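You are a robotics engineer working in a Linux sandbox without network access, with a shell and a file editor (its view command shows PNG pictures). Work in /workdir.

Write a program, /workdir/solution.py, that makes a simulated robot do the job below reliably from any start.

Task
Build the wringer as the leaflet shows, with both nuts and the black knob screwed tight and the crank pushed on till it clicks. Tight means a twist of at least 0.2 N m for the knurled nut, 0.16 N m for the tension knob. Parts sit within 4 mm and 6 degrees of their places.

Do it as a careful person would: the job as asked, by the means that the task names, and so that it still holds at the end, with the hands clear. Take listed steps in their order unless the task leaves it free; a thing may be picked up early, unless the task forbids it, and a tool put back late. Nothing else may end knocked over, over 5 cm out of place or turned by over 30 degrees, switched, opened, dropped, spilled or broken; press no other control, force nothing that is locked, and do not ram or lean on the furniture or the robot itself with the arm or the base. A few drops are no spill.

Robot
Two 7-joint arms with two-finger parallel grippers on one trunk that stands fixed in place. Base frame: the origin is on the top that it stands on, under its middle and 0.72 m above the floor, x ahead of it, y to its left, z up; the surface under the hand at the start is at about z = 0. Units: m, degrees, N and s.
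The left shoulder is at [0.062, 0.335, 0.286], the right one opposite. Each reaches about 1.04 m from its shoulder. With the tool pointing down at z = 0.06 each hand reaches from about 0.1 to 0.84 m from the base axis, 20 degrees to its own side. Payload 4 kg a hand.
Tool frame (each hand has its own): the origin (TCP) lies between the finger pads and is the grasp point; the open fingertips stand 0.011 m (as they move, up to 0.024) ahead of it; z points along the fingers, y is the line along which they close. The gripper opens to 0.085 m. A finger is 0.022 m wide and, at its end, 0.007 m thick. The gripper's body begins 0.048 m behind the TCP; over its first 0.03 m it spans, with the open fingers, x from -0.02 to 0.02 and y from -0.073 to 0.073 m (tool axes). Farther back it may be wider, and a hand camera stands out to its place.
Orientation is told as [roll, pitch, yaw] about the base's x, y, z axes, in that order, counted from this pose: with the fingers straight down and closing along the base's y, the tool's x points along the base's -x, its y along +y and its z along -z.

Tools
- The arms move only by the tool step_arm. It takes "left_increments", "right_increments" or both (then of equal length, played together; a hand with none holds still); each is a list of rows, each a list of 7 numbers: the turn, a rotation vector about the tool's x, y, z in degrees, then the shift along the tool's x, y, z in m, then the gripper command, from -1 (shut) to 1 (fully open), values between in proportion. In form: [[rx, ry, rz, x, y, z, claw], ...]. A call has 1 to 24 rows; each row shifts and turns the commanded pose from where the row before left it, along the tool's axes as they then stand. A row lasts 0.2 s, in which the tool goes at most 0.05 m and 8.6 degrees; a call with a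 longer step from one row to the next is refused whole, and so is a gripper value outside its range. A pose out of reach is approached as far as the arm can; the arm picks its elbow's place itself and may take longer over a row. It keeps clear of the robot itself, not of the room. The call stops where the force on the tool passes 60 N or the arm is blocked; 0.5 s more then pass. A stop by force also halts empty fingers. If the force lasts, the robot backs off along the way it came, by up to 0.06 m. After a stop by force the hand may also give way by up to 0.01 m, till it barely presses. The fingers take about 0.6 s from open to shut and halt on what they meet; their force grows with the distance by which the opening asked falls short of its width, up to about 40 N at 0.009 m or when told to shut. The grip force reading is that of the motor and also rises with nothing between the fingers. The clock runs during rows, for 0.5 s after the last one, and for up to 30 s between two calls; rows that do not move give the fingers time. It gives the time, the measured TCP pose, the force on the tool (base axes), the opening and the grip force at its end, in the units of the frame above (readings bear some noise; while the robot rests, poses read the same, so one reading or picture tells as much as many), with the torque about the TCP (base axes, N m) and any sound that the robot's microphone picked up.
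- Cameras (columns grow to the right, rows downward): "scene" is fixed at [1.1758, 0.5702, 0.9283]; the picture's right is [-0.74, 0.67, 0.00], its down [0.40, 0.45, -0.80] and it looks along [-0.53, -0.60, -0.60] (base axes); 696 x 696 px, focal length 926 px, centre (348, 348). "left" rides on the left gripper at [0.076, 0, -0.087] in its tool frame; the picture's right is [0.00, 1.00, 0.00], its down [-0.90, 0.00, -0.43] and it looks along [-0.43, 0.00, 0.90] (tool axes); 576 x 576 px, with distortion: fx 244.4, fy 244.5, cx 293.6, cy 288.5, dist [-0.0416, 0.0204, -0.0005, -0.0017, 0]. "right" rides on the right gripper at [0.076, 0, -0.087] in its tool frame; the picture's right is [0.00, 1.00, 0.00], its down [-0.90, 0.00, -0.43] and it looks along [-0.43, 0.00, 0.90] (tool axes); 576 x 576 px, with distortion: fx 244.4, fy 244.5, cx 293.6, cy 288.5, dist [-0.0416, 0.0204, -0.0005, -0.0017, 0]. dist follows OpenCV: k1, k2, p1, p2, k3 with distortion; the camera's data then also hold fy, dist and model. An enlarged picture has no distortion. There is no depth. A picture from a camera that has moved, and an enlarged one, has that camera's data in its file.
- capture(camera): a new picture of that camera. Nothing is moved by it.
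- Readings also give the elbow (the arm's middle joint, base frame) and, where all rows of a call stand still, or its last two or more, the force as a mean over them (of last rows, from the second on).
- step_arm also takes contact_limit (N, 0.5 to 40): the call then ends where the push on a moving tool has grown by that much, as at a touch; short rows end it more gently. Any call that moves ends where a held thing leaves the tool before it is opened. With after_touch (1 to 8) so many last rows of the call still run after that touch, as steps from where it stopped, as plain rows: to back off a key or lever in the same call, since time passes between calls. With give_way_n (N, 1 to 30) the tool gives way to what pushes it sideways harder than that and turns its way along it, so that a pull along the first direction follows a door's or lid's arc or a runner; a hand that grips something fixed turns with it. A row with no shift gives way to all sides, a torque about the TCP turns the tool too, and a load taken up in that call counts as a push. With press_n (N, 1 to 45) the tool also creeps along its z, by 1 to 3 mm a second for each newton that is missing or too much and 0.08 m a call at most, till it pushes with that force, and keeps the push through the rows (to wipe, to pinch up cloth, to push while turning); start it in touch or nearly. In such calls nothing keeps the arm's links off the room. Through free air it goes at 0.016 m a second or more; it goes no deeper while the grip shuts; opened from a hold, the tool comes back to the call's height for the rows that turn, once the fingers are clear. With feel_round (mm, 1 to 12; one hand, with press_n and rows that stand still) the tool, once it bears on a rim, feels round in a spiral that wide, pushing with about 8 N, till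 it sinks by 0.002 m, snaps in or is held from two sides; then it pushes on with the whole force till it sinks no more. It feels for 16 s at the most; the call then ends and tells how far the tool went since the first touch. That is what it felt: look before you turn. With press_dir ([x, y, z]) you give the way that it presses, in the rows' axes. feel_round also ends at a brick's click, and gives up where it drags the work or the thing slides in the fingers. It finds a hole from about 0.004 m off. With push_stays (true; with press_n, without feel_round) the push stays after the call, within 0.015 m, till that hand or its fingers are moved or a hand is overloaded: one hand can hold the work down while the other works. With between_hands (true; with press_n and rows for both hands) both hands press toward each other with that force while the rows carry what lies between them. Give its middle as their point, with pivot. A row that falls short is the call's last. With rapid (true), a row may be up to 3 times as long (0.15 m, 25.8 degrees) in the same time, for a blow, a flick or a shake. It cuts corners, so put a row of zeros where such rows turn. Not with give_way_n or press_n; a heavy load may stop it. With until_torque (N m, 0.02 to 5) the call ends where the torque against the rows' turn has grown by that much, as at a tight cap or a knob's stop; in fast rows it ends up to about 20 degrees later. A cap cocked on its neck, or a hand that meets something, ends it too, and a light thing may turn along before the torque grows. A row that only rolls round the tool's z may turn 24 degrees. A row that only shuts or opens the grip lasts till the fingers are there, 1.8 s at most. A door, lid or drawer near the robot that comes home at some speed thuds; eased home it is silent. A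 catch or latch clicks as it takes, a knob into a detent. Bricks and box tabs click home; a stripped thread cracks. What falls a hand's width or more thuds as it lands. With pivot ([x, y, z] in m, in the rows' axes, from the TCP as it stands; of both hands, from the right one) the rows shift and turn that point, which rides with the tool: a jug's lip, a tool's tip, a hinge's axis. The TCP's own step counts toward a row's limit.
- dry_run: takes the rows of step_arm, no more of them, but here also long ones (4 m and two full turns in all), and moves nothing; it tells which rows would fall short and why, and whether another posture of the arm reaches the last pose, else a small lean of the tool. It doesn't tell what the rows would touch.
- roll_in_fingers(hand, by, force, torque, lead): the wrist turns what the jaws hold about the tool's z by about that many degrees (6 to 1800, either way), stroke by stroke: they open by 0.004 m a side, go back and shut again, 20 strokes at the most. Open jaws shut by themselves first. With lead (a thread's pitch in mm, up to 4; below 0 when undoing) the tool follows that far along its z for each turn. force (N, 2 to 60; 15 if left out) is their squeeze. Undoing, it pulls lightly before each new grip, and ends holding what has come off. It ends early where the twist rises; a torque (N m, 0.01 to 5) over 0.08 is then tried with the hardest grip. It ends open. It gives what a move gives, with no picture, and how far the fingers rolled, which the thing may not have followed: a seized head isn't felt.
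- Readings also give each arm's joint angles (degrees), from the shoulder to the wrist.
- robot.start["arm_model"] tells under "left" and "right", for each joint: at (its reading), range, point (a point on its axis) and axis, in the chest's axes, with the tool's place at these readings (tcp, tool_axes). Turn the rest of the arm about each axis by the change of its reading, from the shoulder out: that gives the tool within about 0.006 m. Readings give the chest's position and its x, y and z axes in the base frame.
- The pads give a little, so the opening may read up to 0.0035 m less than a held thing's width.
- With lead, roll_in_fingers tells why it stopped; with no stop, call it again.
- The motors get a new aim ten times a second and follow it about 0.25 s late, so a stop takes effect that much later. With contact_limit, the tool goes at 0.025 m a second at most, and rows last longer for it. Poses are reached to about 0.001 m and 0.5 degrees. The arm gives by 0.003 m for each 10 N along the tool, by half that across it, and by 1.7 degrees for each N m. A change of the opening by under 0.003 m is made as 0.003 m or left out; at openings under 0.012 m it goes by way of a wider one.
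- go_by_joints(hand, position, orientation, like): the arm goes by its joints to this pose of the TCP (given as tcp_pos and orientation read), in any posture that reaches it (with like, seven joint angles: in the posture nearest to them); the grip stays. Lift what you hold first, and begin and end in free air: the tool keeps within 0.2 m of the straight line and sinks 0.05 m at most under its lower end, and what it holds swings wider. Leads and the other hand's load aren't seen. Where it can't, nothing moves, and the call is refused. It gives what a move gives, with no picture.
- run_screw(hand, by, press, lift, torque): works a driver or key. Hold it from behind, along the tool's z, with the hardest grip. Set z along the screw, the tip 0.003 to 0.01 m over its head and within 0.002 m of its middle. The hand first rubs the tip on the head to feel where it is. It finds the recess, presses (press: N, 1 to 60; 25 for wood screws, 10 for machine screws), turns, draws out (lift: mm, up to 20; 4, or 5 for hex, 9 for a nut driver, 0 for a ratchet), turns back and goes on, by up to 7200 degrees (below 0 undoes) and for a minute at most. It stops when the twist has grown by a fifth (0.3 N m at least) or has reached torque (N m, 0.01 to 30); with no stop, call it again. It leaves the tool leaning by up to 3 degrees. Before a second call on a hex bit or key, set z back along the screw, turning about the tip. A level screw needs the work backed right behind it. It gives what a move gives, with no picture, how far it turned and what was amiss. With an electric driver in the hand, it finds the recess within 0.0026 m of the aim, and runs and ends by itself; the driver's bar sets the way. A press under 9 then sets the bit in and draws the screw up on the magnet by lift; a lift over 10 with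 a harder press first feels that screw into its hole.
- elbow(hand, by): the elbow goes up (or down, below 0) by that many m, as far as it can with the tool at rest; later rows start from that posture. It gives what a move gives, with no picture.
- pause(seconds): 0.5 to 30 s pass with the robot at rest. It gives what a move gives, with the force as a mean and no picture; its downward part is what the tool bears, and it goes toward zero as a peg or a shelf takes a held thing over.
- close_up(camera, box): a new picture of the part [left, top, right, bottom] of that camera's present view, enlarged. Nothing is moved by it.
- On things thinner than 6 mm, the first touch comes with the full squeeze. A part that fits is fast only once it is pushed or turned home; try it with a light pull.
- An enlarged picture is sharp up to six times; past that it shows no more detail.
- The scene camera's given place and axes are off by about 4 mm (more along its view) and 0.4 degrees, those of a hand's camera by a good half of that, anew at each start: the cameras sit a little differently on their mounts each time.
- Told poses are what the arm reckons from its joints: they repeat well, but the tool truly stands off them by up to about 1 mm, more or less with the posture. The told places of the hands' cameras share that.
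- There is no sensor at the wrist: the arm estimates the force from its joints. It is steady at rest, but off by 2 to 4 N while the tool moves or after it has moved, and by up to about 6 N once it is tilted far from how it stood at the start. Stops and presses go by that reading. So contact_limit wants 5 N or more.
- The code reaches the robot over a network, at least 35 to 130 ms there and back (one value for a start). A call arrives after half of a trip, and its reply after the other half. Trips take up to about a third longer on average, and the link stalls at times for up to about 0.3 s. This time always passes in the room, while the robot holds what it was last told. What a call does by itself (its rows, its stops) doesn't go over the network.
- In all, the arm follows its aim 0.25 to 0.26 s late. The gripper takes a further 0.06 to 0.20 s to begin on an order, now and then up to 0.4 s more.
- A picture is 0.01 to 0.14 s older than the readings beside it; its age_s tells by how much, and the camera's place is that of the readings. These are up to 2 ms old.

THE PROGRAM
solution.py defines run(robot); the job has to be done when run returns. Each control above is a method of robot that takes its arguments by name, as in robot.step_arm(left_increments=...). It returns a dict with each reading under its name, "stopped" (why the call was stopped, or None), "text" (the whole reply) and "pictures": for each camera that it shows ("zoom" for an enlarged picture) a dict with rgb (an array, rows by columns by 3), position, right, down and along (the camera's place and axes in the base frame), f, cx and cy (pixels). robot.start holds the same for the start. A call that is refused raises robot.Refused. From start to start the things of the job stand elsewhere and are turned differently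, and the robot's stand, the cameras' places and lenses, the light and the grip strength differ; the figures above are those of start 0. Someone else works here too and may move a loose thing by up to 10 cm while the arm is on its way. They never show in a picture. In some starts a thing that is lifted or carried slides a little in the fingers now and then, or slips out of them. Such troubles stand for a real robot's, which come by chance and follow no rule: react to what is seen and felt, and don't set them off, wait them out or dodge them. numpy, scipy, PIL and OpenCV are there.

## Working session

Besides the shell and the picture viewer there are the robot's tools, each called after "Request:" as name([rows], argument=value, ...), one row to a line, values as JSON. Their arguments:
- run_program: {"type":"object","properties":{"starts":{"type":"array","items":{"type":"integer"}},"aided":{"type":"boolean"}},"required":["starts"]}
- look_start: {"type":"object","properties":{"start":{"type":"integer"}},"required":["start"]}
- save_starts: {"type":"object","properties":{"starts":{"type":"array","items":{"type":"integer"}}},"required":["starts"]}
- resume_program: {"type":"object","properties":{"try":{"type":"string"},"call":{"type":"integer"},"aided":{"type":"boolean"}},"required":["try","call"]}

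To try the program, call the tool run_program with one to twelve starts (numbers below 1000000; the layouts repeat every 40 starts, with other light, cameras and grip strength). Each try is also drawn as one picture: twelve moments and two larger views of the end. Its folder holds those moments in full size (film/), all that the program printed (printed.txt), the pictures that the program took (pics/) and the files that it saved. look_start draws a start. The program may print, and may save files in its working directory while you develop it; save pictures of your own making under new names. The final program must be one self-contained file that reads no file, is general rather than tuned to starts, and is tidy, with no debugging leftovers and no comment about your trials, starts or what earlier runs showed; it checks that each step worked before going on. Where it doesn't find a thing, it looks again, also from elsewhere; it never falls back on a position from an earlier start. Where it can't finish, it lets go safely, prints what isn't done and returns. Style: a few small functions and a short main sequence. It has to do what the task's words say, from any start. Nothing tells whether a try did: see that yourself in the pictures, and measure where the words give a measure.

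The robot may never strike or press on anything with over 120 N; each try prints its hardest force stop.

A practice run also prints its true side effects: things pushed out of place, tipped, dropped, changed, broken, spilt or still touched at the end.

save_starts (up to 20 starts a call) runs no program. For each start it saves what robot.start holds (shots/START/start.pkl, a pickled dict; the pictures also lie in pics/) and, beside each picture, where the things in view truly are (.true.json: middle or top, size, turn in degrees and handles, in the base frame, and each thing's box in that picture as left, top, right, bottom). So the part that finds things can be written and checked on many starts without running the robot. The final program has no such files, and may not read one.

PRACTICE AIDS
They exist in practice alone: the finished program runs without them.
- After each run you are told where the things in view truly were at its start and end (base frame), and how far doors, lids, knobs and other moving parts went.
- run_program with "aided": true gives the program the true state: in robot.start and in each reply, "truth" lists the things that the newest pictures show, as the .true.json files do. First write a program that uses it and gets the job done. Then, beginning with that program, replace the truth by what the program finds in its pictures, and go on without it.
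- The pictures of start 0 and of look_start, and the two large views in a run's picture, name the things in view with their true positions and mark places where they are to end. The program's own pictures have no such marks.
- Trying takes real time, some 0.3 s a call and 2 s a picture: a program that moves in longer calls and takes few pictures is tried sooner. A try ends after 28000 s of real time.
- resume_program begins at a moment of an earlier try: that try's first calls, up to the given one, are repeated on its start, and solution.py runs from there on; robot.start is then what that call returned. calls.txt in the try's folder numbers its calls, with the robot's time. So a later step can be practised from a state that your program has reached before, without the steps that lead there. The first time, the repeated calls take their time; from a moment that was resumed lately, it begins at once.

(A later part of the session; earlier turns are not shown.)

```bash
cd /workdir && grep -v '^   \[\|^   look' runs/027_start35008/log.txt | cut -c1-220 | tail -50; cat src/55_bench.py
```

```text
  choose (1.0s) block cost 3.6 seats True w 22 open 39 lean 15/15 part [ 379.5 -144.2    8.6] [-0.  -0.  26.8] goal [  0.  125.  141.3] [0. 0. 0.]
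    shaken 0.81->0.81/58
  inspect (0.6s) [ 379.  -144.2    8.8] [-0.   0.  26.7] err[ 0.  -0.2 -0.7] tilt 0.0/0
  choose (0.6s) block cost 3.7 seats True w 22 open 39 lean 15/15 part [ 379.  -144.2    8.8] [-0.   0.  26.7] goal [  0.  125.  141.3] [0. 0. 0.]
  take (0.0s) held-vs-plan [0.  0.2 0.5] [ 0.3 -0.   0. ]
    shaken 0.91->0.91/25
  track_frame (0.1s) 0.71/16 [ 350.3 -330.     0.3] [ 0.  0. -0.]
  sight (0.4s) held change (tool axes) [-0.  -0.2 -0.1] [-0.1 -0.1 -0.2] seated [ 355.5 -205.2  176.7] [179.8  14.9  -0.2] err[-0.3 -0.2  0.2] tilt 0.2/0
  slide_in (0.0s) SHORT -0.1 off [-0.1 -0.4 -0.1]
  deliver (0.5s) 
  seen_near (0.1s) block 0.89/24 OFF 1.5 vs seat [-0.5 -0.7 -0.5] [-0.3 -1.7 -0.1] err[-0.8 -0.7 -0.3] tilt 1.8/2
  is_seated (0.1s) 
== STEP 7 buffer call 297 wall 721 cpu 107
  choose (0.4s) buffer cost 0.2 seats True w 22 open 39 lean 0/0 part [ 531.6 -129.9    8.7] [  0.    0.  172.7] goal [   0. -125.  163.] [0. 0. 0.]
    shaken 0.92->0.92/45
  inspect (0.5s) [ 531.6 -130.2    9.6] [ -0.    0.  -24.5] err[ 0.6 -0.2  0.6] tilt 0.0/0
  choose (0.1s) buffer cost 0.2 seats True w 22 open 39 lean 0/0 part [ 531.6 -130.2    9.6] [ -0.    0.  -24.5] goal [   0. -125.  163.] [0. 0. 0.]
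  take (0.0s) held-vs-plan [-0.1 -0.   0.2] [-0.1  0.1 -0.2]
    shaken 0.84->0.84/16
  track_frame (0.1s) 0.73/15 [ 349.8 -330.4   -0. ] [0.  0.  0.1]
  tip_offset (0.0s) 0.82/24 [-1.3  0.   0. ]
  sight (0.2s) held change (tool axes) [-0.8 -0.   1.2] [-0.3 -0.9 -0. ] seated [ 349.4 -455.6  192.6] [-179.6   -0.8   -0. ] err[-1.  -0.3 -0.8] tilt 0.9/0
  slide_in (0.0s) SHORT -0.5 off [ 0.8 -0.1 -0.5]
  deliver (0.3s) 
  seen_near (0.1s) buffer 0.91/18 OFF 1.7 vs seat [ 0.2 -0.   1.5] [ 0.1 -0.8  0.8] err[ 0.2 -0.4  1.5] tilt 0.8/2
  is_seated (0.1s) 
== STEP 8 buffer call 315 wall 755 cpu 108
  choose (4.0s) buffer cost 13.3 seats False w 21.8 open 38.8 lean 0/0 part [ 481.6 -107.1   24.6] [180.   -0.   13.5] goal [180.2 229.9  25. ] [-180.     0.  -102.6]
    shaken 0.92->0.92/44
  inspect (0.5s) [ 481.1 -107.1   24.9] [ 180.    -0.  -159.5] err[ 0.1 -0.1 -0.1] tilt 180.0/0
  choose (5.0s) buffer cost 13.5 seats False w 21.8 open 38.8 lean 0/0 part [ 481.1 -107.1   24.9] [ 180.    -0.  -159.5] goal [180.2 229.9  25. ] [-180.     0.  -152.5]
  MAKESHIFT take w22 c2.8 forced
  take (0.0s) held-vs-plan [0.  0.  0.1] [ 0.  -0.4 -0.1]
    shaken 0.55->0.61/17
  track_frame (0.1s) 0.00/1 [ 349.8 -330.4   -0. ] [0.  0.  0.1]
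  sight (0.4s) held change (tool axes) [  9.1  -0.3 -12.4] [ -0.5 -27.2  -0.2] seated [523.4 -89.4  20.9] [-179.4  -27.6  -62.7] err[ 4.3 -7.7 11.8] tilt 152.9/1
  deliver MISHAP: the buffer has slid too far in the fingers
  put_aside MISHAP: there is no room to lay the buffer down
  put_aside MISHAP: there is no room to lay the buffer down
  put_aside MISHAP: there is no room to lay the buffer down
  put_aside MISHAP: there is no room to lay the buffer down
  put_aside MISHAP: there is no room to lay the buffer down
  put_aside MISHAP: there is no room to lay the buffer down
  put_aside MISHAP: there is no room to lay the buffer down
  put_aside MISHAP: there is no room to lay the buffer down
  put_aside MISHAP: there is no room to lay the buffer down
  put_aside MISHAP: there is no room to lay the buffer down
  put_aside MISHAP: there is no room to lay the buffer down
  put_aside MISHAP: there is no room to lay the buffer down
END wall 803 cpu 120

# ---------------------------------------------------------------- what stands where

KEEP_OUT = Shape([box((-400, -125), (-640, 60), (0, 330)), box((-400, 400), (-700, -610), (0, 900))], spacing=40)
FRAME_SPOTS = ((420, -305, 0), (420, -50, 0), (420, -560, 0), (420, 200, 0))
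SURE, LIKELY = 0.6, 0.45
PLATE_TOP, BRIDGE_TOP = 23.5, 213


class Bench:
    """The kit board, the frame, the loose parts (base frame) and the fitted ones (the frame's own frame)."""

    def __init__(self):
        self.board = self.frame = None
        self.loose, self.fitted, self.last_seen = [], [Part(KINDS["holder"], HOLDER_AT)], {}

    def parts(self, without=None):
        placed = [(part.kind, self.frame @ part.at) for part in self.fitted if part is not without]
        return [(KINDS["frame"], self.frame)] + placed + [(part.kind, part.at) for part in self.loose if part is not without]

    def standing(self, without=None):
        """The shape and pose of all that stands above the kit board."""
        return [(shape, self.board) for shape in (CRADLE, RACKS)] + [(kind.shape, at) for kind, at in self.parts(without)]

    def bodies(self, without=None):
        return [(BOARD, np.eye(4))] if self.board is None else [(BOARD, self.board)] + self.standing(without)

    def is_bridged(self):
        return any(part.kind.name == "bridge" for part in self.fitted)

    def missing(self):
        needed, known = {step.kind: len(step.seats) for step in LEAFLET}, [part.kind for part in self.loose + self.fitted]
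        return [kind for kind in KINDS.values() for _ in range(needed.get(kind, 0) - known.count(kind))]

    def forget(self, part):
        self.loose.remove(part)
        self.last_seen[part.kind] = apply(part.at, part.kind.shape.middle)

    def search(self, kind, views, middle, reach, without=None):
        explained = [(other.shape, at) for other, at in self.parts(without) if other.colour == kind.colour]
        floors = (BRIDGE_TOP,) if middle[2] >= BRIDGE_TOP else (*FLOORS, PLATE_TOP) if kind in self.last_seen else FLOORS
        return find(kind, views, middle, reach, self.board, self.standing(without), explained, floors)


def two_views(hand, bench, spot, height, reach, asides=(-70, 70)):
    views = []
    for aside in sorted(asides, key=lambda a: np.linalg.norm((hand.viewpoint(spot, height, a) - hand.pose)[:3, 3])):
        hand.travel(hand.viewpoint(spot, height, aside), bench.bodies())
        views.append(hand.look(spot + box((-reach, reach), (-reach, reach), (0, 40))))
    return views


def find_frame(hand, bench):
    """Look over the bench till the frame is found; returns the views that show it."""
    calibrated = False
    for height, spot in itertools.product((480, 410), np.array(FRAME_SPOTS, float)):
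        hand.swing_to(hand.viewpoint(spot, height, -70))
        calibrated = calibrated or hand.calibrate()
        views = two_views(hand, bench, spot, height, 330)
        found = find(KINDS["frame"], views, spot, 260, None, [], [])
        if calibrated and found and found.share > LIKELY + 0.07:
            bench.frame = bench.board = level(found.at)
            return views
    raise Mishap("the frame is nowhere to be seen")


def note_parts(bench, kinds, views, spot, reach, least):
    for kind in kinds:
        found = bench.search(kind, views, spot, reach)
        if found and found.share > least:
            bench.loose.append(Part(kind, found.at))


def take_stock(hand, bench):
    """Find the frame, then each part, first at the end of the kit board where its kind is laid out."""
    views = {MIDDLE: find_frame(hand, bench)}
    for zone in (MIDDLE, RIGHT_END, LEFT_END):
        spot = apply(bench.board, zone)
        views[zone] = views.get(zone) or two_views(hand, bench, spot, 410, 200)
        note_parts(bench, [kind for kind in bench.missing() if kind.zone == zone], views[zone], spot, 260, LIKELY)
    for zone in views:
        note_parts(bench, [kind for kind in bench.missing() if kind.zone != zone], views[zone], apply(bench.board, zone), 260, SURE)


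def look_for(hand, bench, kind):
    """Search for a part, first where it was last, then all over the bench from ever other places."""
    zones = [apply(bench.board, zone) for zone in dict.fromkeys((kind.zone, MIDDLE, LEFT_END, RIGHT_END))]
    spots = [(zone, 410, 240) for zone in zones]
    spots += [(zone + (x, y, 0), 290, 170) for zone in zones for x in (90, -90) for y in (100, -100)]
    if kind in bench.last_seen:
        fallen = [(bench.last_seen[kind] * (1, 1, 0), 410, 200)]
        if bench.is_bridged():
            fallen.append((bench.frame[:3, 3] * (1, 1, 0) + BRIDGE_TOP * Z, 490, 140))
        spots = sorted(fallen, key=lambda spot: np.linalg.norm(spot[0] - bench.last_seen[kind])) + spots
    for spot, height, reach in spots:
        views = two_views(hand, bench, spot, height, reach)
        note_parts(bench, [kind] * bench.missing().count(kind), views, spot, reach + 20, LIKELY)
        if kind not in bench.missing():
            return
    raise Mishap(f"no {kind.name} is to be seen")
```

```bash
cd /workdir && awk '/== STEP 12/{f=1} f' runs/027_start33015/log.txt | cut -c1-330 | head -30; echo; awk '/== STEP 8/{f=1} f' runs/027_start35008/log.txt | cut -c1-300 | head -40
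```

```text
== STEP 12 nut call 859 wall 2434 cpu 526
  choose (0.3s) nut cost 3.7 seats True w 27 open 44 lean 13/30 part [550.3 105.8   4.2] [ 1.4 41.6 92.5] goal [-23. 125. 219.] [  0.   0. -15.]
   [860] 1650.5 step_ r [22] p[480.3 144.7 127.6] o[5.9, -11.3, -97.0] F[-2.6, -1.0, 0.7] w59.2 j[ 62  60  25  44 -10  84  38]   
   look #151 inspect f=1442 calls 861..
   [862] 1652.6 step_ r [7] p[543.5 130.7  99.1] o[5.6, -11.4, -97.1] F[-0.2, 0.9, 0.6] w59.2 j[ 54  68  24  32 -10  88  41]   
   look #152 inspect f=1445 calls 863..
    shaken 0.84->0.84/39
  inspect (0.5s) [550.1 106.9   3.5] [ -2.2 -38.5 -86.1] err[ 0.  -1.4 -0.7] tilt 38.5/38
  choose (0.2s) nut cost 3.2 seats True w 27 open 44 lean 9/30 part [550.1 106.9   3.5] [ -2.2 -38.5 -86.1] goal [-23. 125. 219.] [  0.   0. 165.]
   [864] 1654.3 step_ r [2] p[552.  127.3 100.3] o[-1.7, -8.4, -87.4] F[-0.1, 1.1, 0.5] w43.9 j[ 49  70  19  25 -13  93  52]   
   [865] 1657.2 step_ r {'right_increments': 6, 'contact_limit': 8} p[551.1 118.2  42.5] o[-1.8, -8.4, -86.9] F[-0.8, 0.0, 0.7] w43.9 j[ 50  71  21  34 -14  83  54]   
   [866] 1658.5 step_ r {'right_increments': 4, 'contact_limit': 8} p[550.4 115.4  30.8] o[-1.8, -8.4, -87.4] F[-1.5, 0.4, 1.7] w43.9 j[ 50  71  21  36 -14  82  54]   
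   [867] 1660.2 step_ r [1] p[550.5 115.5  31.3] o[-1.7, -8.4, -87.4] F[-1.7, 0.1, 2.0] w26.4 j[ 50  71  21  36 -14  81  54]   
   [868] 1661.3 step_ r [3] p[550.9 115.8  56.9] o[-1.7, -8.4, -87.4] F[-1.0, -0.7, -0.7] w26.4 j[ 50  70  21  34 -14  84  54]   
  take (0.0s) held-vs-plan [ 0.7 -0.   0.2] [ 0.  -0.1 -0.2]
   [869] 1666.9 step_ r [24] p[ 366.1 -203.   275.1] o[0.2, 30.1, 165.1] F[-1.2, -1.8, 0.2] w26.4 j[151  18 125 128   8  40 -48]   
   [870] 1670.0 step_ r [12] p[ 480.  -450.4  399.5] o[-0.2, 0.0, -180.0] F[0.2, 1.2, -0.1] w26.4 j[138 -19 145  70  10  94  10]   
  deliver MISHAP: the robot refused (it found no way there; nothing moved)
   [871] 1675.7 step_ r [24] p[519.8 -97.9  57.2] o[0.0, 30.0, -90.1] F[-0.7, 0.2, -0.3] w26.4 j[157 -55 131 104  18  29  66]   
   [872] 1678.2 elbow r [0.3] p[520.1 -98.1  57.5] o[0.1, 30.0, -90.1] F[-1.0, 2.0, -1.1] w26.4 j[172 -46 158 103 -28  32 106]   right hand out of reach, approached as far as the arm can: row 1
   [873] 1683.6 step_ r [24] p[ 480.9 -449.7  400.9] o[0.1, -0.1, -179.9] F[-1.9, 0.5, -0.4] w26.4 j[138 -19 145  70  11  94   9]   
  deliver MISHAP: the robot refused (it found no way there; nothing moved)
  put_aside MISHAP: the robot refused (it found no way there; nothing moved)
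   [874] 1689.2 step_ r [24] p[520.1 -97.   57.8] o[-0.2, 30.1, -90.3] F[0.8, 1.7, -0.3] w26.4 j[158 -55 132 104  16  29  67]   
   [875] 1691.6 elbow r [0.3] p[520.4 -97.   58.3] o[-0.2, 30.1, -90.4] F[0.2, 1.6, -1.2] w26.4 j[172 -46 158 103 -27  32 105]   right hand out of reach, approached as far as the arm can: row 1
   [876] 1697.0 step_ r [24] p[ 479.5 -450.3  400.1] o[-0.2, 0.0, 179.9] F[0.2, 1.3, -0.4] w26.4 j[139 -19 146  70  10  94  10]   
  deliver MISHAP: the robot refused (it found no way there; nothing moved)
  put_aside MISHAP: the robot refused (it found no way there; nothing moved)
   [877] 1702.7 step_ r [24] p[518.6 -98.   56.7] o[0.0, 29.9, -90.2] F[0.3, 1.0, 0.6] w26.4 j[158 -55 132 104  16  28  67]   
   [878] 1705.2 elbow r [0.3] p[519.5 -98.   56.4] o[0.0, 29.9, -90.3] F[0.1, 0.2, -0.9] w26.4 j[172 -46 158 103 -28  31 106]   right hand out of reach, approached as far as the arm can: row 1

== STEP 8 buffer call 315 wall 755 cpu 108
  choose (4.0s) buffer cost 13.3 seats False w 21.8 open 38.8 lean 0/0 part [ 481.6 -107.1   24.6] [180.   -0.   13.5] goal [180.2 229.9  25. ] [-180.     0.  -102.6]
   [316] 564.6 step_ r [24] p[ 497.4 -178.6  210.1] o[-0.2, -0.1, -158.1] F[0.2, 1.2, 0.3] w54.0 j[15 26 -5 91  2 63  1]   
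   [317] 565.9 step_ r [4] p[ 505.4 -161.6  142.2] o[-0.3, -0.2, -156.8] F[1.1, -0.7, -0.5] w54.0 j[17 33 -5 94  3 53  0]   
   look #56 inspect f=1454 calls 318..
   [319] 571.4 step_ r [24] p[ 484.1 -111.5  177.5] o[-0.3, -0.2, -156.7] F[1.1, -0.6, -1.2] w54.0 j[23 30 -6 91  3 59 -6]   
   [320] 573.1 step_ r [6] p[ 481.9 -107.1  108.7] o[-0.3, -0.1, -156.3] F[1.4, 0.4, -1.0] w54.0 j[24 36 -6 96  4 48 -7]   
   look #57 inspect f=1461 calls 321..
    shaken 0.92->0.92/44
  inspect (0.5s) [ 481.1 -107.1   24.9] [ 180.    -0.  -159.5] err[ 0.1 -0.1 -0.1] tilt 180.0/0
  choose (5.0s) buffer cost 13.5 seats False w 21.8 open 38.8 lean 0/0 part [ 481.1 -107.1   24.9] [ 180.    -0.  -159.5] goal [180.2 229.9  25. ] [-180.     0.  -152.5]
  MAKESHIFT take w22 c2.8 forced
   [322] 579.9 step_ r [1] p[ 481.6 -106.3  107.9] o[0.1, 0.0, -149.6] F[1.5, 0.7, -1.4] w39.2 j[23 36 -7 96  6 48 -2]   
   [323] 582.7 step_ r {'right_increments': 6, 'contact_limit': 8} p[ 481.1 -107.6   50.4] o[0.1, -0.1, -149.6] F[1.5, -0.5, 0.6] w39.2 j[24 42 -6 99  7 40 -3]   
   [324] 584.2 step_ r {'right_increments': 4, 'contact_limit': 8} p[ 481.4 -107.6   38.2] o[0.0, 0.4, -149.6] F[1.8, -0.5, -0.7] w39.2 j[ 24  43  -6 100   7  37  -3]   
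   [325] 585.2 step_ r [1] p[ 481.4 -107.6   38.3] o[0.0, 0.4, -149.6] F[1.6, -0.4, -0.8] w20.0 j[ 24  43  -6 100   7  37  -3]   
   [326] 586.4 step_ r [3] p[ 481.8 -107.1   63.5] o[0.0, 0.5, -149.6] F[1.9, 1.1, -1.4] w20.0 j[23 40 -6 99  6 41 -3]   
  take (0.0s) held-vs-plan [0.  0.  0.1] [ 0.  -0.4 -0.1]
   [327] 590.9 step_ r [20] p[528.8 -99.8  59.8] o[0.3, 0.5, 117.7] F[3.0, -0.2, -1.1] w20.0 j[ 36  45  16  89 -14  48 -77]   
   look #58 sight f=672 calls 328..
    shaken 0.55->0.61/17
  track_frame (0.1s) 0.00/1 [ 349.8 -330.4   -0. ] [0.  0.  0.1]
  sight (0.4s) held change (tool axes) [  9.1  -0.3 -12.4] [ -0.5 -27.2  -0.2] seated [523.4 -89.4  20.9] [-179.4  -27.6  -62.7] err[ 4.3 -7.7 11.8] tilt 152.9/1
  deliver MISHAP: the buffer has slid too far in the fingers
  put_aside MISHAP: there is no room to lay the buffer down
  put_aside MISHAP: there is no room to lay the buffer down
  put_aside MISHAP: there is no room to lay the buffer down
  put_aside MISHAP: there is no room to lay the buffer down
  put_aside MISHAP: there is no room to lay the buffer down
  put_aside MISHAP: there is no room to lay the buffer down
  put_aside MISHAP: there is no room to lay the buffer down
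  put_aside MISHAP: there is no room to lay the buffer down
  put_aside MISHAP: there is no room to lay the buffer down
  put_aside MISHAP: there is no room to lay the buffer down
  put_aside MISHAP: there is no room to lay the buffer down
   [329] 594.8 step_ l [6] p[300.3 520.1 380.2] o[0.2, 0.1, -179.9] F[0.6, -0.1, 0.7] w85.2 j[-25  -1  13  94   0  87  38]   
   [330] 596.1 go_by l {} p[300.3 520.1 380.2] o[0.2, 0.1, -179.9] F[0.6, -0.1, 0.8] w85.2 j[-25  -1  13  94   0  87  38]   
  put_aside MISHAP: there is no room to lay the buffer down
   [331] 600.2 step_ r [17] p[ 479.7 -450.6  399.6] o[-0.1, 0.1, 179.9] F[1.3, 0.1, -0.7] w20.0 j[-7 17 13 70 -4 94 20]   
   [332] 601.5 go_by r {} p[ 479.9 -450.4  400.5] o[-0.1, 0.1, 179.9] F[1.2, 0.2, -0.8] w20.0 j[-15  17   2  69  -1  94  17]   
```

```bash
cd /workdir && cat src/25_kinds.py src/30_gripper.py src/35_leaflet.py dev/lib.py dev/t_show.py
```

```text
# Colours are spans of log(red / green), log(blue / green) and log brightness, all against the kit board's.
BLUE = ((-1.5, -0.2), (0.18, 1.2), (-1.6, 1))
RED = ((0.33, 2), (-0.6, 0.05), (-1.3, 0.6))
YELLOW = ((-0.12, 0.45), (-2.5, -0.42), (-2.2, 0.5))
WOOD = ((0.02, 0.2), (-0.33, -0.08), (-0.5, 0.4))
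WHITE = ((-0.25, 0.06), (-0.07, 0.3), (0.08, 1))
GREY = ((-0.22, 0.03), (0.045, 0.4), (-0.8, 1))
BLACK = ((-0.25, 0.18), (-0.17, 0.4), (-5, -0.7))


def resting(*ups, step=12, period=360):
    """The ways to lie with each of these directions of a part upward."""
    return [[turn(Z, yaw) @ swing(up, Z) for yaw in np.arange(0, period, step)] for up in ups]


def tumbled(*tilts):
    """The ways for a round part to lie with its axis so far from upright."""
    return [[turn(Z, yaw) @ turn(Y, tilt) for yaw in np.arange(0, 360, 18 / max(np.sin(np.radians(tilt)), 0.05))] for tilt in tilts]


def turns(axis, count):
    return [turn(axis, 360 * i / count) for i in range(count)]


def either_way_up(twins, height):
    return twins + [shift(z=height) @ turn(Y, 180) @ twin for twin in twins]


@dataclass(eq=False)
class Kind:
    """How a part looks and lies; its twins are the poses in which it is the same, its ups the ways to set it down,
    and squeeze is how far under its width the fingers are told to close."""

    name: str
    shape: Shape
    colour: tuple
    girth: float
    zone: tuple
    rests: list
    twins: list
    ups: tuple = (Z,)
    squeeze: float = np.inf

    def squarest(self, at):
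        """Of the poses in which the part lies the same, the one that has an axis nearest to upright."""
        return max((at @ twin for twin in self.twins), key=lambda other: np.abs(other[2, :3]).max())


@dataclass(eq=False)
class Part:
    kind: Kind
    at: np.ndarray
    width: float = 0.0


MIDDLE, LEFT_END, RIGHT_END = (90, 0, 0), (100, 340, 0), (85, -330, 0)
KINDS = {kind.name: kind for kind in (
    Kind("frame", FRAME, BLUE, 120, MIDDLE, resting(Z, step=4), turns(Z, 1)),
    Kind("holder", HOLDER, WOOD, 22, LEFT_END, [], turns(Z, 1)),
    Kind("pressure roller", ROLLER, RED, 42, MIDDLE, resting(Z, step=3, period=180),
         [a @ b for a in turns(Z, 2) for b in turns(Y, 36)]),
    Kind("drive roller", DRIVE, WHITE, 42, MIDDLE, resting(Z, step=3), turns(Y, 36)),
    Kind("bridge", BRIDGE, BLUE, 60, RIGHT_END, resting(Z, step=3, period=180), turns(Z, 2)),
    Kind("bar", BAR, GREY, 26, RIGHT_END, resting(Z, step=2.5, period=180), either_way_up(turns(Z, 2), 8)),
    Kind("feed board", FEED, WOOD, 46, RIGHT_END, resting(Z, step=2.5, period=180), either_way_up(turns(Z, 2), 8)),
    Kind("drip pan", PAN, GREY, 58, LEFT_END, resting(Z, step=4, period=180), turns(Z, 2)),
    Kind("crank", CRANK, BLUE, 20, LEFT_END, resting(Z, X, -X, (0, 3, 1), (0, -1, -1), step=10), turns(Z, 1), ((0, 3, 1),)),
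    Kind("fork", FORK, YELLOW, 30, LEFT_END, resting(Z, -Z, period=180) + resting(Y, X), turns(Z, 2), (Z, Y)),
    Kind("knob", KNOB, BLACK, 30, LEFT_END, resting(Z, -Z, period=60) + tumbled(67, 90, 110, 133), turns(Z, 6), (X,)),
    Kind("block", BLOCK, GREY, 26, LEFT_END, resting(Z, period=180) + resting(Y, X, (0, 8, -7), (4, 0, -3)), turns(Z, 2), (Z, Y)),
    Kind("buffer", BUFFER, BLACK, 20, LEFT_END, tumbled(0, 25, 50, 90), either_way_up(turns(Z, 36), 16), (Z, X), 5),
    Kind("nut", NUT, YELLOW, 24, LEFT_END, tumbled(0, 22, 45, 68, 90, 140, 180), turns(Z, 36), (Z, X)),
)}

# ---------------------------------------------------------------- the robot's own build

DOWN = pose(axes=np.diag([-1.0, 1.0, -1.0]))
SHOULDER = np.array([60, 330, 285.8])
UPPER_ARM, FOREARM, WRIST_TO_TCP = 420.8, 314.4, 309.5
FULLY_OPEN = 85


def fingertip(opening):
    """How far the fingertips stand ahead of the TCP."""
    return np.sqrt(57.5 ** 2 - (opening / 2 - 5.7) ** 2) - 33


class PadEdges:
    """The edges of the finger pads that the hand's own camera always sees."""

    middle = np.zeros(3)

    def __init__(self, opening):
        lines = np.array([((11, 1.5, -36), (11, 1.5, -6)), ((11, 6.6, -36), (11, 6.6, -6)), ((11, 2.3, -37.4), (11, 6, -37.4)),
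                          ((10.3, 1, -2.4), (10.3, 6, -2.4)), ((-11, 0, -34), (-11, 0, -7)), ((-5, 0, 0), (5, 0, 0))])
        lines = np.vstack([(lines + (0, opening / 2, fingertip(opening))) * (1, s, 1) for s in SIDES])
        self.points = np.vstack([np.linspace(a, b, 12) for a, b in lines])
        self.tangents = np.repeat(unit(lines[:, 1] - lines[:, 0]), 12, axis=0)

    def edges_from(self, *_):
        return self.points, self.tangents, np.ones(len(self.points), bool)


@lru_cache(None)
def fingers(opening):
    """Pads, links and palm in the tool's frame."""
    y, tip, knee = opening / 2, fingertip(opening), -60.5 - 0.325 * opening
    links = ((8, [(y + 7, tip - 2), (y + 15, tip - 10), (y + 17, tip - 38), (y + 3, tip - 38)]),
             (13.5, [(y + 16, tip - 30), (y + 32, tip - 47), (68, knee), (62, knee - 7), (28, -90), (y + 3, tip - 38)]),
             (19.5, [(y + 2, tip - 42), (y + 12, tip - 42), (20, -82), (6, -74)]))
    pad = ((11, tip - 37.5), (11, tip - 3), (8, tip))
    pads = [np.array([(t * x, s * a, z) for t in SIDES for x, z in pad for a in (y, y + 7)]) for s in SIDES]
    pieces = [np.array([(t * x, s * a, b) for t in SIDES for a, b in outline]) for x, outline in links for s in SIDES]
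    return Shape(pads + pieces + [box((-20, 20), (-25, 25), (-97, -50))], spacing=4)


WRIST = Shape([rod([(-78, 30), (-97, 38), (-142, 38)], sides=12), rod([(-142, 47), (-340, 47)], sides=12),
               box((-57, -30), (-22, 22), (-117, -78)), box((35, 100), (-14, 14), (-118, -76)),
               box((35, 82), (-47, 47), (-162, -138))], spacing=10)


def wrapped(degrees):
    return (degrees + 180) % 360 - 180


def wrist_from_shoulder(tool, side):
    return tool[:3, 3] - WRIST_TO_TCP * tool[:3, 2] - SHOULDER * (1, side, 1)


def posture(tool, side):
    """Joint angles for a pose with the elbow up and the wrist bent down, or None where the arm has no reach to spare."""
    wrist = wrist_from_shoulder(tool, side)
    span = np.linalg.norm(wrist)
    from_trunk = np.hypot(wrist[0] + 20, max(wrist[2], 0)) if side * wrist[1] < -150 else np.inf
    if not 252 < span < 722 or from_trunk < 170:
        return None
    bend = np.degrees(np.arccos((span ** 2 - UPPER_ARM ** 2 - FOREARM ** 2) / (2 * UPPER_ARM * FOREARM)))
    lean = angle(wrist, Z) - np.degrees(np.arccos((span ** 2 + UPPER_ARM ** 2 - FOREARM ** 2) / (2 * UPPER_ARM * span)))
    bearing = np.degrees(np.arctan2(wrist[1], wrist[0]))
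    rest = (turn(Z, bearing) @ turn(Y, lean + bend))[:3, :3].T @ tool[:3, :3] * (-1, -1, 1)
    swivel = np.degrees(np.arctan2(rest[1, 2], rest[0, 2]))
    rest = turn(Z, -swivel)[:3, :3] @ rest
    nod, roll = np.degrees(np.arctan2((rest[0, 2], rest[1, 0]), (rest[2, 2], rest[1, 1])))
    roll = wrapped(roll + swivel) - swivel
    if not 18 < nod < 110 or abs(swivel) > 115 or max(abs(roll), abs(roll + swivel)) > 160:
        return None
    return np.array([-side * bearing, lean, 0, bend, side * swivel, nod, side * roll])

# ---------------------------------------------------------------- the leaflet's steps, and the grips that serve them

NEAR_UPRIGHT = range(-30, 31, 10)


@dataclass(eq=False)
class Grip:
    at: np.ndarray
    width: float
    cost: float


def pinches(centre, across, width, depth, tilts, cost=0.0, lead=0.0, aside=0.0):
    """Grips across a direction with the fingertips so deep past a centre; lead moves them toward the camera's side."""
    ahead = -X if across[2] else -Z
    return [Grip(pose(centre, np.c_[np.cross(s * across, ahead), s * across, ahead]) @ shift(lead) @ turn(Y, s * tilt)
                 @ shift(aside, 0, depth - fingertip(width)), width, cost) for tilt in tilts for s in SIDES]


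def all_round(centre, across, width, depth, cost=0.0):
    """Grips from every side; the diagonal ones, which can turn a part over, also set off so as to clear the table."""
    diagonal = [pinches(centre, across, width, depth, (-135, -45, 45, 135), cost + 1.5, aside=aside) for aside in (-7, 7)]
    return sum(diagonal, pinches(centre, across, width, depth, [*range(-180, 180, 15), -5, 5], cost))


def along(height, width, depth, lead=0):
    """Grips across a long part: best deep and at its middle, else shallow or toward an end."""
    return [grip for y, off in ((0, 0), (-30, 2), (30, 2), (-60, 4), (60, 4)) for less, shallow in ((0, 0), (3.5, 1))
            for grip in pinches((0, y, height), X, width, depth - less, NEAR_UPRIGHT, off + shallow, lead)]


def side_on(grips, centre):
    """Grips, dearer where the hand's camera would look down the part's axis and so not see how it leans."""
    return [replace(grip, cost=grip.cost + 8 * (angle(apply(grip.at, (76, 0, -87)) - centre, Z) < 30)) for grip in grips]


def slanted(grips, degrees, corner):
    """Grips rolled about one long edge of a plate, so that they pinch it from corner to corner."""
    return [Grip(shift(*corner) @ turn(Y, degrees) @ shift(*-np.array(corner)) @ grip.at, grip.width, grip.cost) for grip in grips]


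@dataclass(eq=False)
class Step:
    """A part's seats in the frame, how long its way in is, the poses (leeway) in which it may be let go there,
    the fitted part that it goes onto (name, tip and play), the pitch of its thread, how far off its seat it may be seen,
    and the poses on the kit board's rack, if it has to be taken from there."""

    kind: Kind
    seats: list
    entry: float
    grips: list
    leeway: list = field(default_factory=lambda: [np.eye(4)])
    lean: float = 32
    way: np.ndarray = field(default_factory=lambda: -Z)
    onto: tuple = None
    pitch: float = 0.0
    slack: float = 3.8
    rack: list = ()


def pair(x, z):
    return [shift(x, -125, z), shift(-x, 125, z)]


ROLLED = [turn(Y, tilt) for tilt in (0, -8, 8, 15)]
LEAFLET = [
    Step(KINDS["drip pan"], [shift(z=25)], 5, along(14, 58, 7), [np.eye(4), shift(z=3.5) @ turn(Y, 7), shift(z=6.5) @ turn(Y, 13)]),
    Step(KINDS["fork"], pair(0, 79), 120, all_round((0, 0, 55), Y, 22, 3.5) + all_round((0, 0, 45), X, 42, 5, 1), lean=20),
    Step(KINDS["drive roller"], [shift(z=94)], 111, along(0, 42, 10), ROLLED),
    Step(KINDS["pressure roller"], [shift(z=136)], 69, along(0, 42, 10), ROLLED),
    Step(KINDS["block"], pair(0, 141.3), 58, all_round((0, 0, 16), Y, 22, 5) + all_round((0, 0, 11), X, 42, 4, 1), lean=20),
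    Step(KINDS["buffer"], pair(0, 163), 36, pinches((0, 0, 8), Y, 22, 4, NEAR_UPRIGHT) + all_round((0, 0, 8), Y, 22, 2, 1)
         + pinches((0, 0, 8), Z, 16, 1, (0,), 2), lean=20, onto=("block", (0, 0, 45), (0.6, 1, 0.3, 2, 2, 1))),
    Step(KINDS["bar"], [shift(z=179)], 20, along(4, 26, 6, 20)),
    Step(KINDS["bridge"], [shift(z=199)], 26, along(7, 60, 7, 20)),
    Step(KINDS["nut"], pair(23, 219), 6, pinches((0, 0, 10), Y, 27, 4, NEAR_UPRIGHT) + all_round((0, 0, 10), Y, 27, 2.5, 0.7)
         + pinches((0, 0, 7.5), Z, 15, 1, (0,), 2), turns(Z, 24), lean=50, pitch=1),
    Step(KINDS["knob"], [shift(z=196.5)], 17, side_on(all_round((0, 0, 38), X, 35, 5) + all_round((0, 0, 38), Y, 38, 5, 1), 38 * Z)
         + [grip for across in (X, Y) for grip in pinches((0, 0, 11), across, 8, 5, (-105, -90, -75, 75, 90, 105), 4)],
         turns(Z, 24), lean=50, pitch=1.25),
    Step(KINDS["feed board"], [shift(62, 0, 101)], 9,
         slanted(pinches((0.35, 0, 8), X, 46.7, 5, (-15, 0, 15), 0, 18), 10, (-23, 0, 8)) + along(4, 46, 6),
         [shift(z=6) @ turn(Y, 16)], rack=[shift(85, -293, 17) @ turn(Z, s * 90) for s in SIDES]),
    Step(KINDS["crank"], [shift(0, 142, 94)], 17,
         pinches((0, 13, 0), X, 21, 10, range(-45, -14, 5)) + all_round((0, 54, -58.8), Z, 21, 3, 1),
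         lean=50, way=-Y, onto=("drive roller", (0, 159, 0), (0.6, 1.2, 0.3, 0.1, 0.1, 0.3)), slack=15),
]
HOLDER_AT = shift(153, 325, 9)
STOW = replace(next(step for step in LEAFLET if step.kind.name == "knob"), seats=[HOLDER_AT @ shift(z=4)], entry=24,
               onto=("holder", (0, 0, 28), (2, 2, 0.5, 0.1, 0.1, 0.1)), slack=8)
import glob,pickle,os,time,sys,re
for f in sorted(glob.glob('/workdir/src/*.py')):exec(compile(open(f).read(),f,'exec'))
np.set_printoptions(precision=1,suppress=True,linewidth=200)
cv2.setNumThreads(1)
_d=open('/workdir/dev/data.py').read();exec(_d[_d.index('def draw'):])
_d=open('/workdir/dev/trace.py').read();exec(_d[_d.index('NAMES='):_d.index("traced('find'")]);exec(_d[_d.index('def brief'):_d.index('def state')])
class T:truth=[]
def bench_of(s):
    b=Bench();b.board,b.frame=s['board'],s['frame'];b.last_seen={KINDS[k]:v for k,v in s.get('last_seen',{}).items()}
    b.loose=[Part(KINDS[n],a) for n,a in s['loose']];b.fitted+=[Part(KINDS[n],a) for n,a in s['fitted'] if n!='holder'];return b
def looks(run):
    out={};d=f'/workdir/runs/{run}';files=sorted(glob.glob(d+'/pics/*_zoom.png'),key=lambda p:int(os.path.basename(p).split('_')[0]));i=0
    with open(d+'/looks.pkl','rb') as f:
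        while True:
            try:r=pickle.load(f)
            except EOFError:break
            r['files']=files[i:i+len(r['tiles'])];i+=len(r['tiles']);out[r['n']]=r
    return out
def view_of(r):
    return View([t|{'rgb':cv2.imread(f)[...,::-1].copy()} for t,f in zip(r['tiles'],r['files'])],r['mount'],r['correction'],r['opening'])
RIGHT=Hand.__new__(Hand);RIGHT.side=-1;RIGHT.barred=[]
exec(open('/workdir/dev/lib.py').read())
ims=[]
for a in sys.argv[1:]:
    run,n=a.split(':');L=looks(run);n=int(n);r=L[n];v=view_of(r);nx=L[n+1];b=bench_of(nx['state'] if nx['state']['frame'] is not None else r['state'])
    things=[(FRAME,b.frame)]+[(p.kind.shape,b.frame@p.at) for p in b.fitted if p.kind.name=='bridge']
    if r['load']:
        k=KINDS[r['load'][0]];things.append((k.shape,fit(k.shape,v.tool@r['load'][1],[v],[],IN_HAND,v.tool[:3,:3]).at))
    im=np.ascontiguousarray(np.uint8(np.clip(v.rgb,0,1)*255))
    for i,(sh,at) in enumerate(things):
        pts,_,_=v.edges(sh,at,[t for j,t in enumerate(things) if j!=i])
        for p in v.project(pts):cv2.circle(im,(int(round(p[0])),int(round(p[1]))),1,[(0,255,0),(255,0,255),(255,0,0)][i],-1)
    ims.append(cv2.putText(cv2.resize(im,(600,600),interpolation=cv2.INTER_AREA),a,(5,15),0,0.5,(255,255,0)))
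while len(ims)%3:ims.append(ims[0]*0)
cv2.imwrite('/tmp/m.jpg',np.vstack([np.hstack(ims[i:i+3]) for i in range(0,len(ims),3)])[...,::-1])
```

```bash
cd /workdir && for f in runs/0{19,20,21,22,23,27}_*/log.txt; do grep -B1 'go_by r' $f | grep -v '^--' | grep -B1 'go_by r {} p\[ *4[78][0-9.]* *-4[45]' | grep -v '^--' | sed -E 's/.*(step_|go_by|elbow) r.* w([0-9.]+) (j\[[^]]*\]).*/\1 w\2 \3/' | paste - - | sed "s|^|$(basename $(dirname $f)) |" | cut -c1-160; done | awk '{print}' | head -70; grep -l refused runs/*/printed.txt
```

```text
019_start0 step_ w42.0 j[-20  17  -6  69   2  94  14]	go_by w42.0 j[-17  17  -1  69   0  94  16]
019_start12 step_ w84.7 j[ 2 18 26 70 -8 94 23]	go_by w84.7 j[-16  17   1  69   0  94  16]
019_start19 step_ w50.5 j[-16  17   0  69   0  94  16]	go_by w50.5 j[-16  17   0  69   0  94  16]
019_start25 step_ w85.1 j[-163  -25 -120   68  -21   98   38]	go_by w85.1 j[-16  17   0  69   0  94  16]
019_start29 step_ w50.4 j[-162  -26 -115   68  -24  100   40]	go_by w50.4 j[-16  17   0  69   0  94  16]
019_start3 step_ w85.2 j[-8 17 13 69 -4 94 20]	go_by w85.2 j[-16  17   0  69   0  94  16]
019_start30 step_ w50.8 j[-11  17   9  69  -3  94  19]	go_by w50.8 j[-16  17   0  69   0  94  16]
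019_start34 step_ w50.3 j[-14  17   4  69  -1  94  17]	go_by w50.3 j[-16  17   0  69   0  94  16]
019_start36 step_ w85.1 j[-157  -44  -77   68  -48  114   60]	go_by w85.1 j[-17  17  -1  69   0  94  16]
019_start36 step_ w85.1 j[-5 17 16 70 -5 94 20]	go_by w85.1 j[-16  17   0  69   0  94  16]
019_start5 step_ w85.1 j[-156  -42  -80   68  -46  112   58]	go_by w85.1 j[-18  17  -2  69   1  94  15]
019_start5 step_ w85.1 j[-6 17 15 70 -5 94 20]	go_by w85.1 j[-14  17   3  69  -1  94  17]
020_start0 step_ w85.1 j[-4 17 18 70 -6 94 21]	go_by w85.1 j[-16  17   1  69   0  94  16]
020_start1 step_ w85.3 j[  6  18  34  70 -10  95  25]	go_by w85.3 j[-16  17   0  69   0  94  16]
020_start12 step_ w85.1 j[-14  17   3  69  -1  94  17]	go_by w85.1 j[-16  17   0  69   0  94  16]
020_start19 step_ w85.3 j[-6 17 14 70 -4 94 20]	go_by w85.3 j[-15  17   1  69   0  94  16]
020_start2 step_ w85.2 j[-16  17   0  69   0  94  16]	go_by w85.2 j[-16  17   0  69   0  94  16]
020_start25 step_ w85.1 j[  8  18  36  70 -10  94  26]	go_by w85.1 j[-14  17   3  69  -1  94  17]
020_start29 step_ w70.4 j[-158  -29 -107   68  -28  102   43]	go_by w70.4 j[-16  17   0  69   0  94  16]
020_start29 step_ w70.4 j[-15  17   1  70   0  93  17]	go_by w70.4 j[-15  17   2  69   0  94  17]
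020_start29 step_ w70.4 j[-15  18   1  68   0  94  16]	go_by w70.4 j[-16  17   1  69   0  94  17]
020_start29 step_ w70.4 j[-16  17   1  69   0  94  17]	go_by w70.4 j[-16  17   1  69   0  94  17]
020_start29 step_ w70.4 j[-15  17   1  69   0  94  16]	go_by w70.4 j[-15  17   1  69   0  94  16]
020_start29 step_ w70.4 j[-15  17   1  69   0  94  16]	go_by w70.4 j[-15  17   2  69   0  94  17]
020_start29 step_ w70.4 j[-16  17   1  69   0  94  16]	go_by w70.4 j[-16  17   1  69   0  94  16]
020_start29 step_ w70.4 j[-16  16   1  70   0  94  16]	go_by w70.4 j[-16  17   1  69   0  94  16]
020_start29 step_ w70.4 j[-16  17   0  68   0  94  16]	go_by w70.4 j[-16  17   1  69   0  94  16]
020_start29 step_ w70.4 j[-16  17   1  69   0  94  16]	go_by w70.4 j[-16  17   1  69   0  94  16]
020_start29 step_ w70.4 j[-16  17   0  69   0  94  16]	go_by w70.4 j[-16  17   0  69   0  94  16]
020_start29 step_ w70.4 j[-15  17   2  69  -1  94  17]	go_by w70.4 j[-14  17   2  69  -1  94  17]
020_start30 step_ w54.5 j[-16  17   2  69  -1  94  17]	go_by w54.5 j[-15  17   1  69   0  94  16]
020_start30 step_ w54.5 j[-11  17   7  69  -2  94  18]	go_by w54.5 j[-16  17   0  69   0  94  16]
020_start30 step_ w85.3 j[-6 17 15 70 -4 94 20]	go_by w85.3 j[-15  17   2  69  -1  94  17]
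020_start34 step_ w85.3 j[-2 17 22 70 -6 94 22]	go_by w85.3 j[-16  17   0  69   0  94  16]
020_start4 step_ w85.1 j[-7 17 13 69 -4 94 20]	go_by w85.1 j[-15  17   2  69  -1  94  16]
021_start10 step_ w85.1 j[-19  17  -4  69   1  94  15]	go_by w85.1 j[-16  17   0  69   0  94  16]
021_start11 step_ w85.2 j[-7 17 13 70 -4 94 20]	go_by w85.2 j[-16  17   1  69   0  94  16]
021_start13 step_ w85.3 j[-6 17 16 70 -5 94 20]	go_by w85.3 j[-16  17   0  69   0  94  16]
021_start14 step_ w85.2 j[-9 17 11 70 -3 94 19]	go_by w85.2 j[-15  17   1  69   0  94  16]
021_start15 step_ w67.2 j[119 -40  86  71  42 107 -20]	go_by w67.2 j[-15  17   2  69  -1  94  17]
021_start15 step_ w85.3 j[-9 17 10 70 -3 94 19]	go_by w85.3 j[-15  17   1  69   0  94  16]
021_start16 step_ w78.4 j[-156  -38  -88   68  -40  108   53]	go_by w78.4 j[-17  17  -1  69   0  94  16]
021_start16 step_ w85.1 j[-8 17 12 70 -4 94 20]	go_by w85.1 j[-15  17   2  69  -1  94  17]
021_start25 step_ w85.1 j[-9 17 11 70 -3 94 19]	go_by w85.1 j[-14  17   3  69  -1  94  17]
021_start29 step_ w85.1 j[-8 17 12 69 -3 94 19]	go_by w85.1 j[-16  17   1  69   0  94  16]
021_start6 step_ w85.1 j[-9 17 11 70 -3 94 19]	go_by w85.1 j[-16  17   0  69   0  94  16]
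021_start8 step_ w85.1 j[-8 17 13 69 -4 94 20]	go_by w85.1 j[-15  17   1  69  -1  94  16]
022_start17 step_ w85.1 j[-9 17 11 69 -4 94 19]	go_by w85.1 j[-16  17   0  69   0  94  16]
022_start18 step_ w85.2 j[-164  -24 -122   68  -21   98   37]	go_by w85.2 j[-18  17  -2  69   0  94  16]
022_start18 step_ w85.2 j[-164  -24 -121   68  -21   98   37]	go_by w85.2 j[-16  17  -1  69   0  94  16]
022_start18 step_ w85.2 j[-34  19 -28  68   9  94   8]	go_by w85.2 j[-16  17   0  69   0  94  16]
022_start20 step_ w85.1 j[-8 17 12 70 -4 94 19]	go_by w85.1 j[-15  17   1  69  -1  94  16]
022_start21 step_ w67.3 j[120 -40  86  70  43 108 -20]	go_by w67.3 j[-16  17   0  69   0  94  16]
022_start21 step_ w85.3 j[-16  17   0  69   0  94  16]	go_by w85.3 j[-16  17   0  69   0  94  16]
022_start22 step_ w85.1 j[-8 17 12 69 -4 94 19]	go_by w85.1 j[-16  17   0  69   0  94  16]
022_start23 step_ w85.2 j[-5 17 17 69 -5 94 21]	go_by w85.2 j[-16  17   0  69   0  94  16]
022_start24 step_ w85.2 j[-10  17   8  69  -2  94  19]	go_by w85.2 j[-16  17   0  69   0  94  16]
022_start26 step_ w53.7 j[-161  -27 -113   68  -25  100   41]	go_by w53.7 j[-17  17  -1  69   0  94  16]
022_start26 step_ w85.3 j[-16  17   0  69   0  94  16]	go_by w85.3 j[-16  17   0  69   0  94  16]
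022_start27 step_ w85.2 j[-6 17 16 70 -5 94 20]	go_by w85.2 j[-15  17   1  69   0  94  16]
022_start28 step_ w85.0 j[-6 17 16 70 -5 94 20]	go_by w85.0 j[-15  17   2  69  -1  94  17]
023_start18 step_ w85.2 j[-11  17   8  69  -2  94  18]	go_by w85.2 j[-16  17   0  69   0  94  16]
023_start22 step_ w85.1 j[-5 17 16 70 -5 94 20]	go_by w85.1 j[-15  17   2  69  -1  94  17]
023_start3 step_ w34.8 j[ 29  30  82  71 -30 102  45]	go_by w34.8 j[-16  17   0  69   0  94  16]
023_start3 step_ w85.2 j[-8 17 13 69 -4 94 20]	go_by w85.2 j[-16  17   0  69   0  94  16]
023_start32 step_ w85.3 j[-9 17 11 70 -3 94 19]	go_by w85.3 j[-16  17   1  69   0  94  16]
023_start35 step_ w85.1 j[-8 17 13 69 -4 94 20]	go_by w85.1 j[-15  17   2  69  -1  94  17]
023_start36 step_ w85.1 j[  6  18  33  70 -10  94  25]	go_by w85.1 j[-15  17   2  69   0  94  16]
023_start37 step_ w85.1 j[-2 18 22 69 -6 94 22]	go_by w85.1 j[-16  17   0  69   0  94  16]
023_start39 step_ w85.1 j[-3 17 19 70 -6 94 21]	go_by w85.1 j[-16  17   1  69   0  94  16]
runs/005_start0/printed.txt
runs/020_start0/printed.txt
runs/020_start25/printed.txt
runs/027_start33015/printed.txt
```

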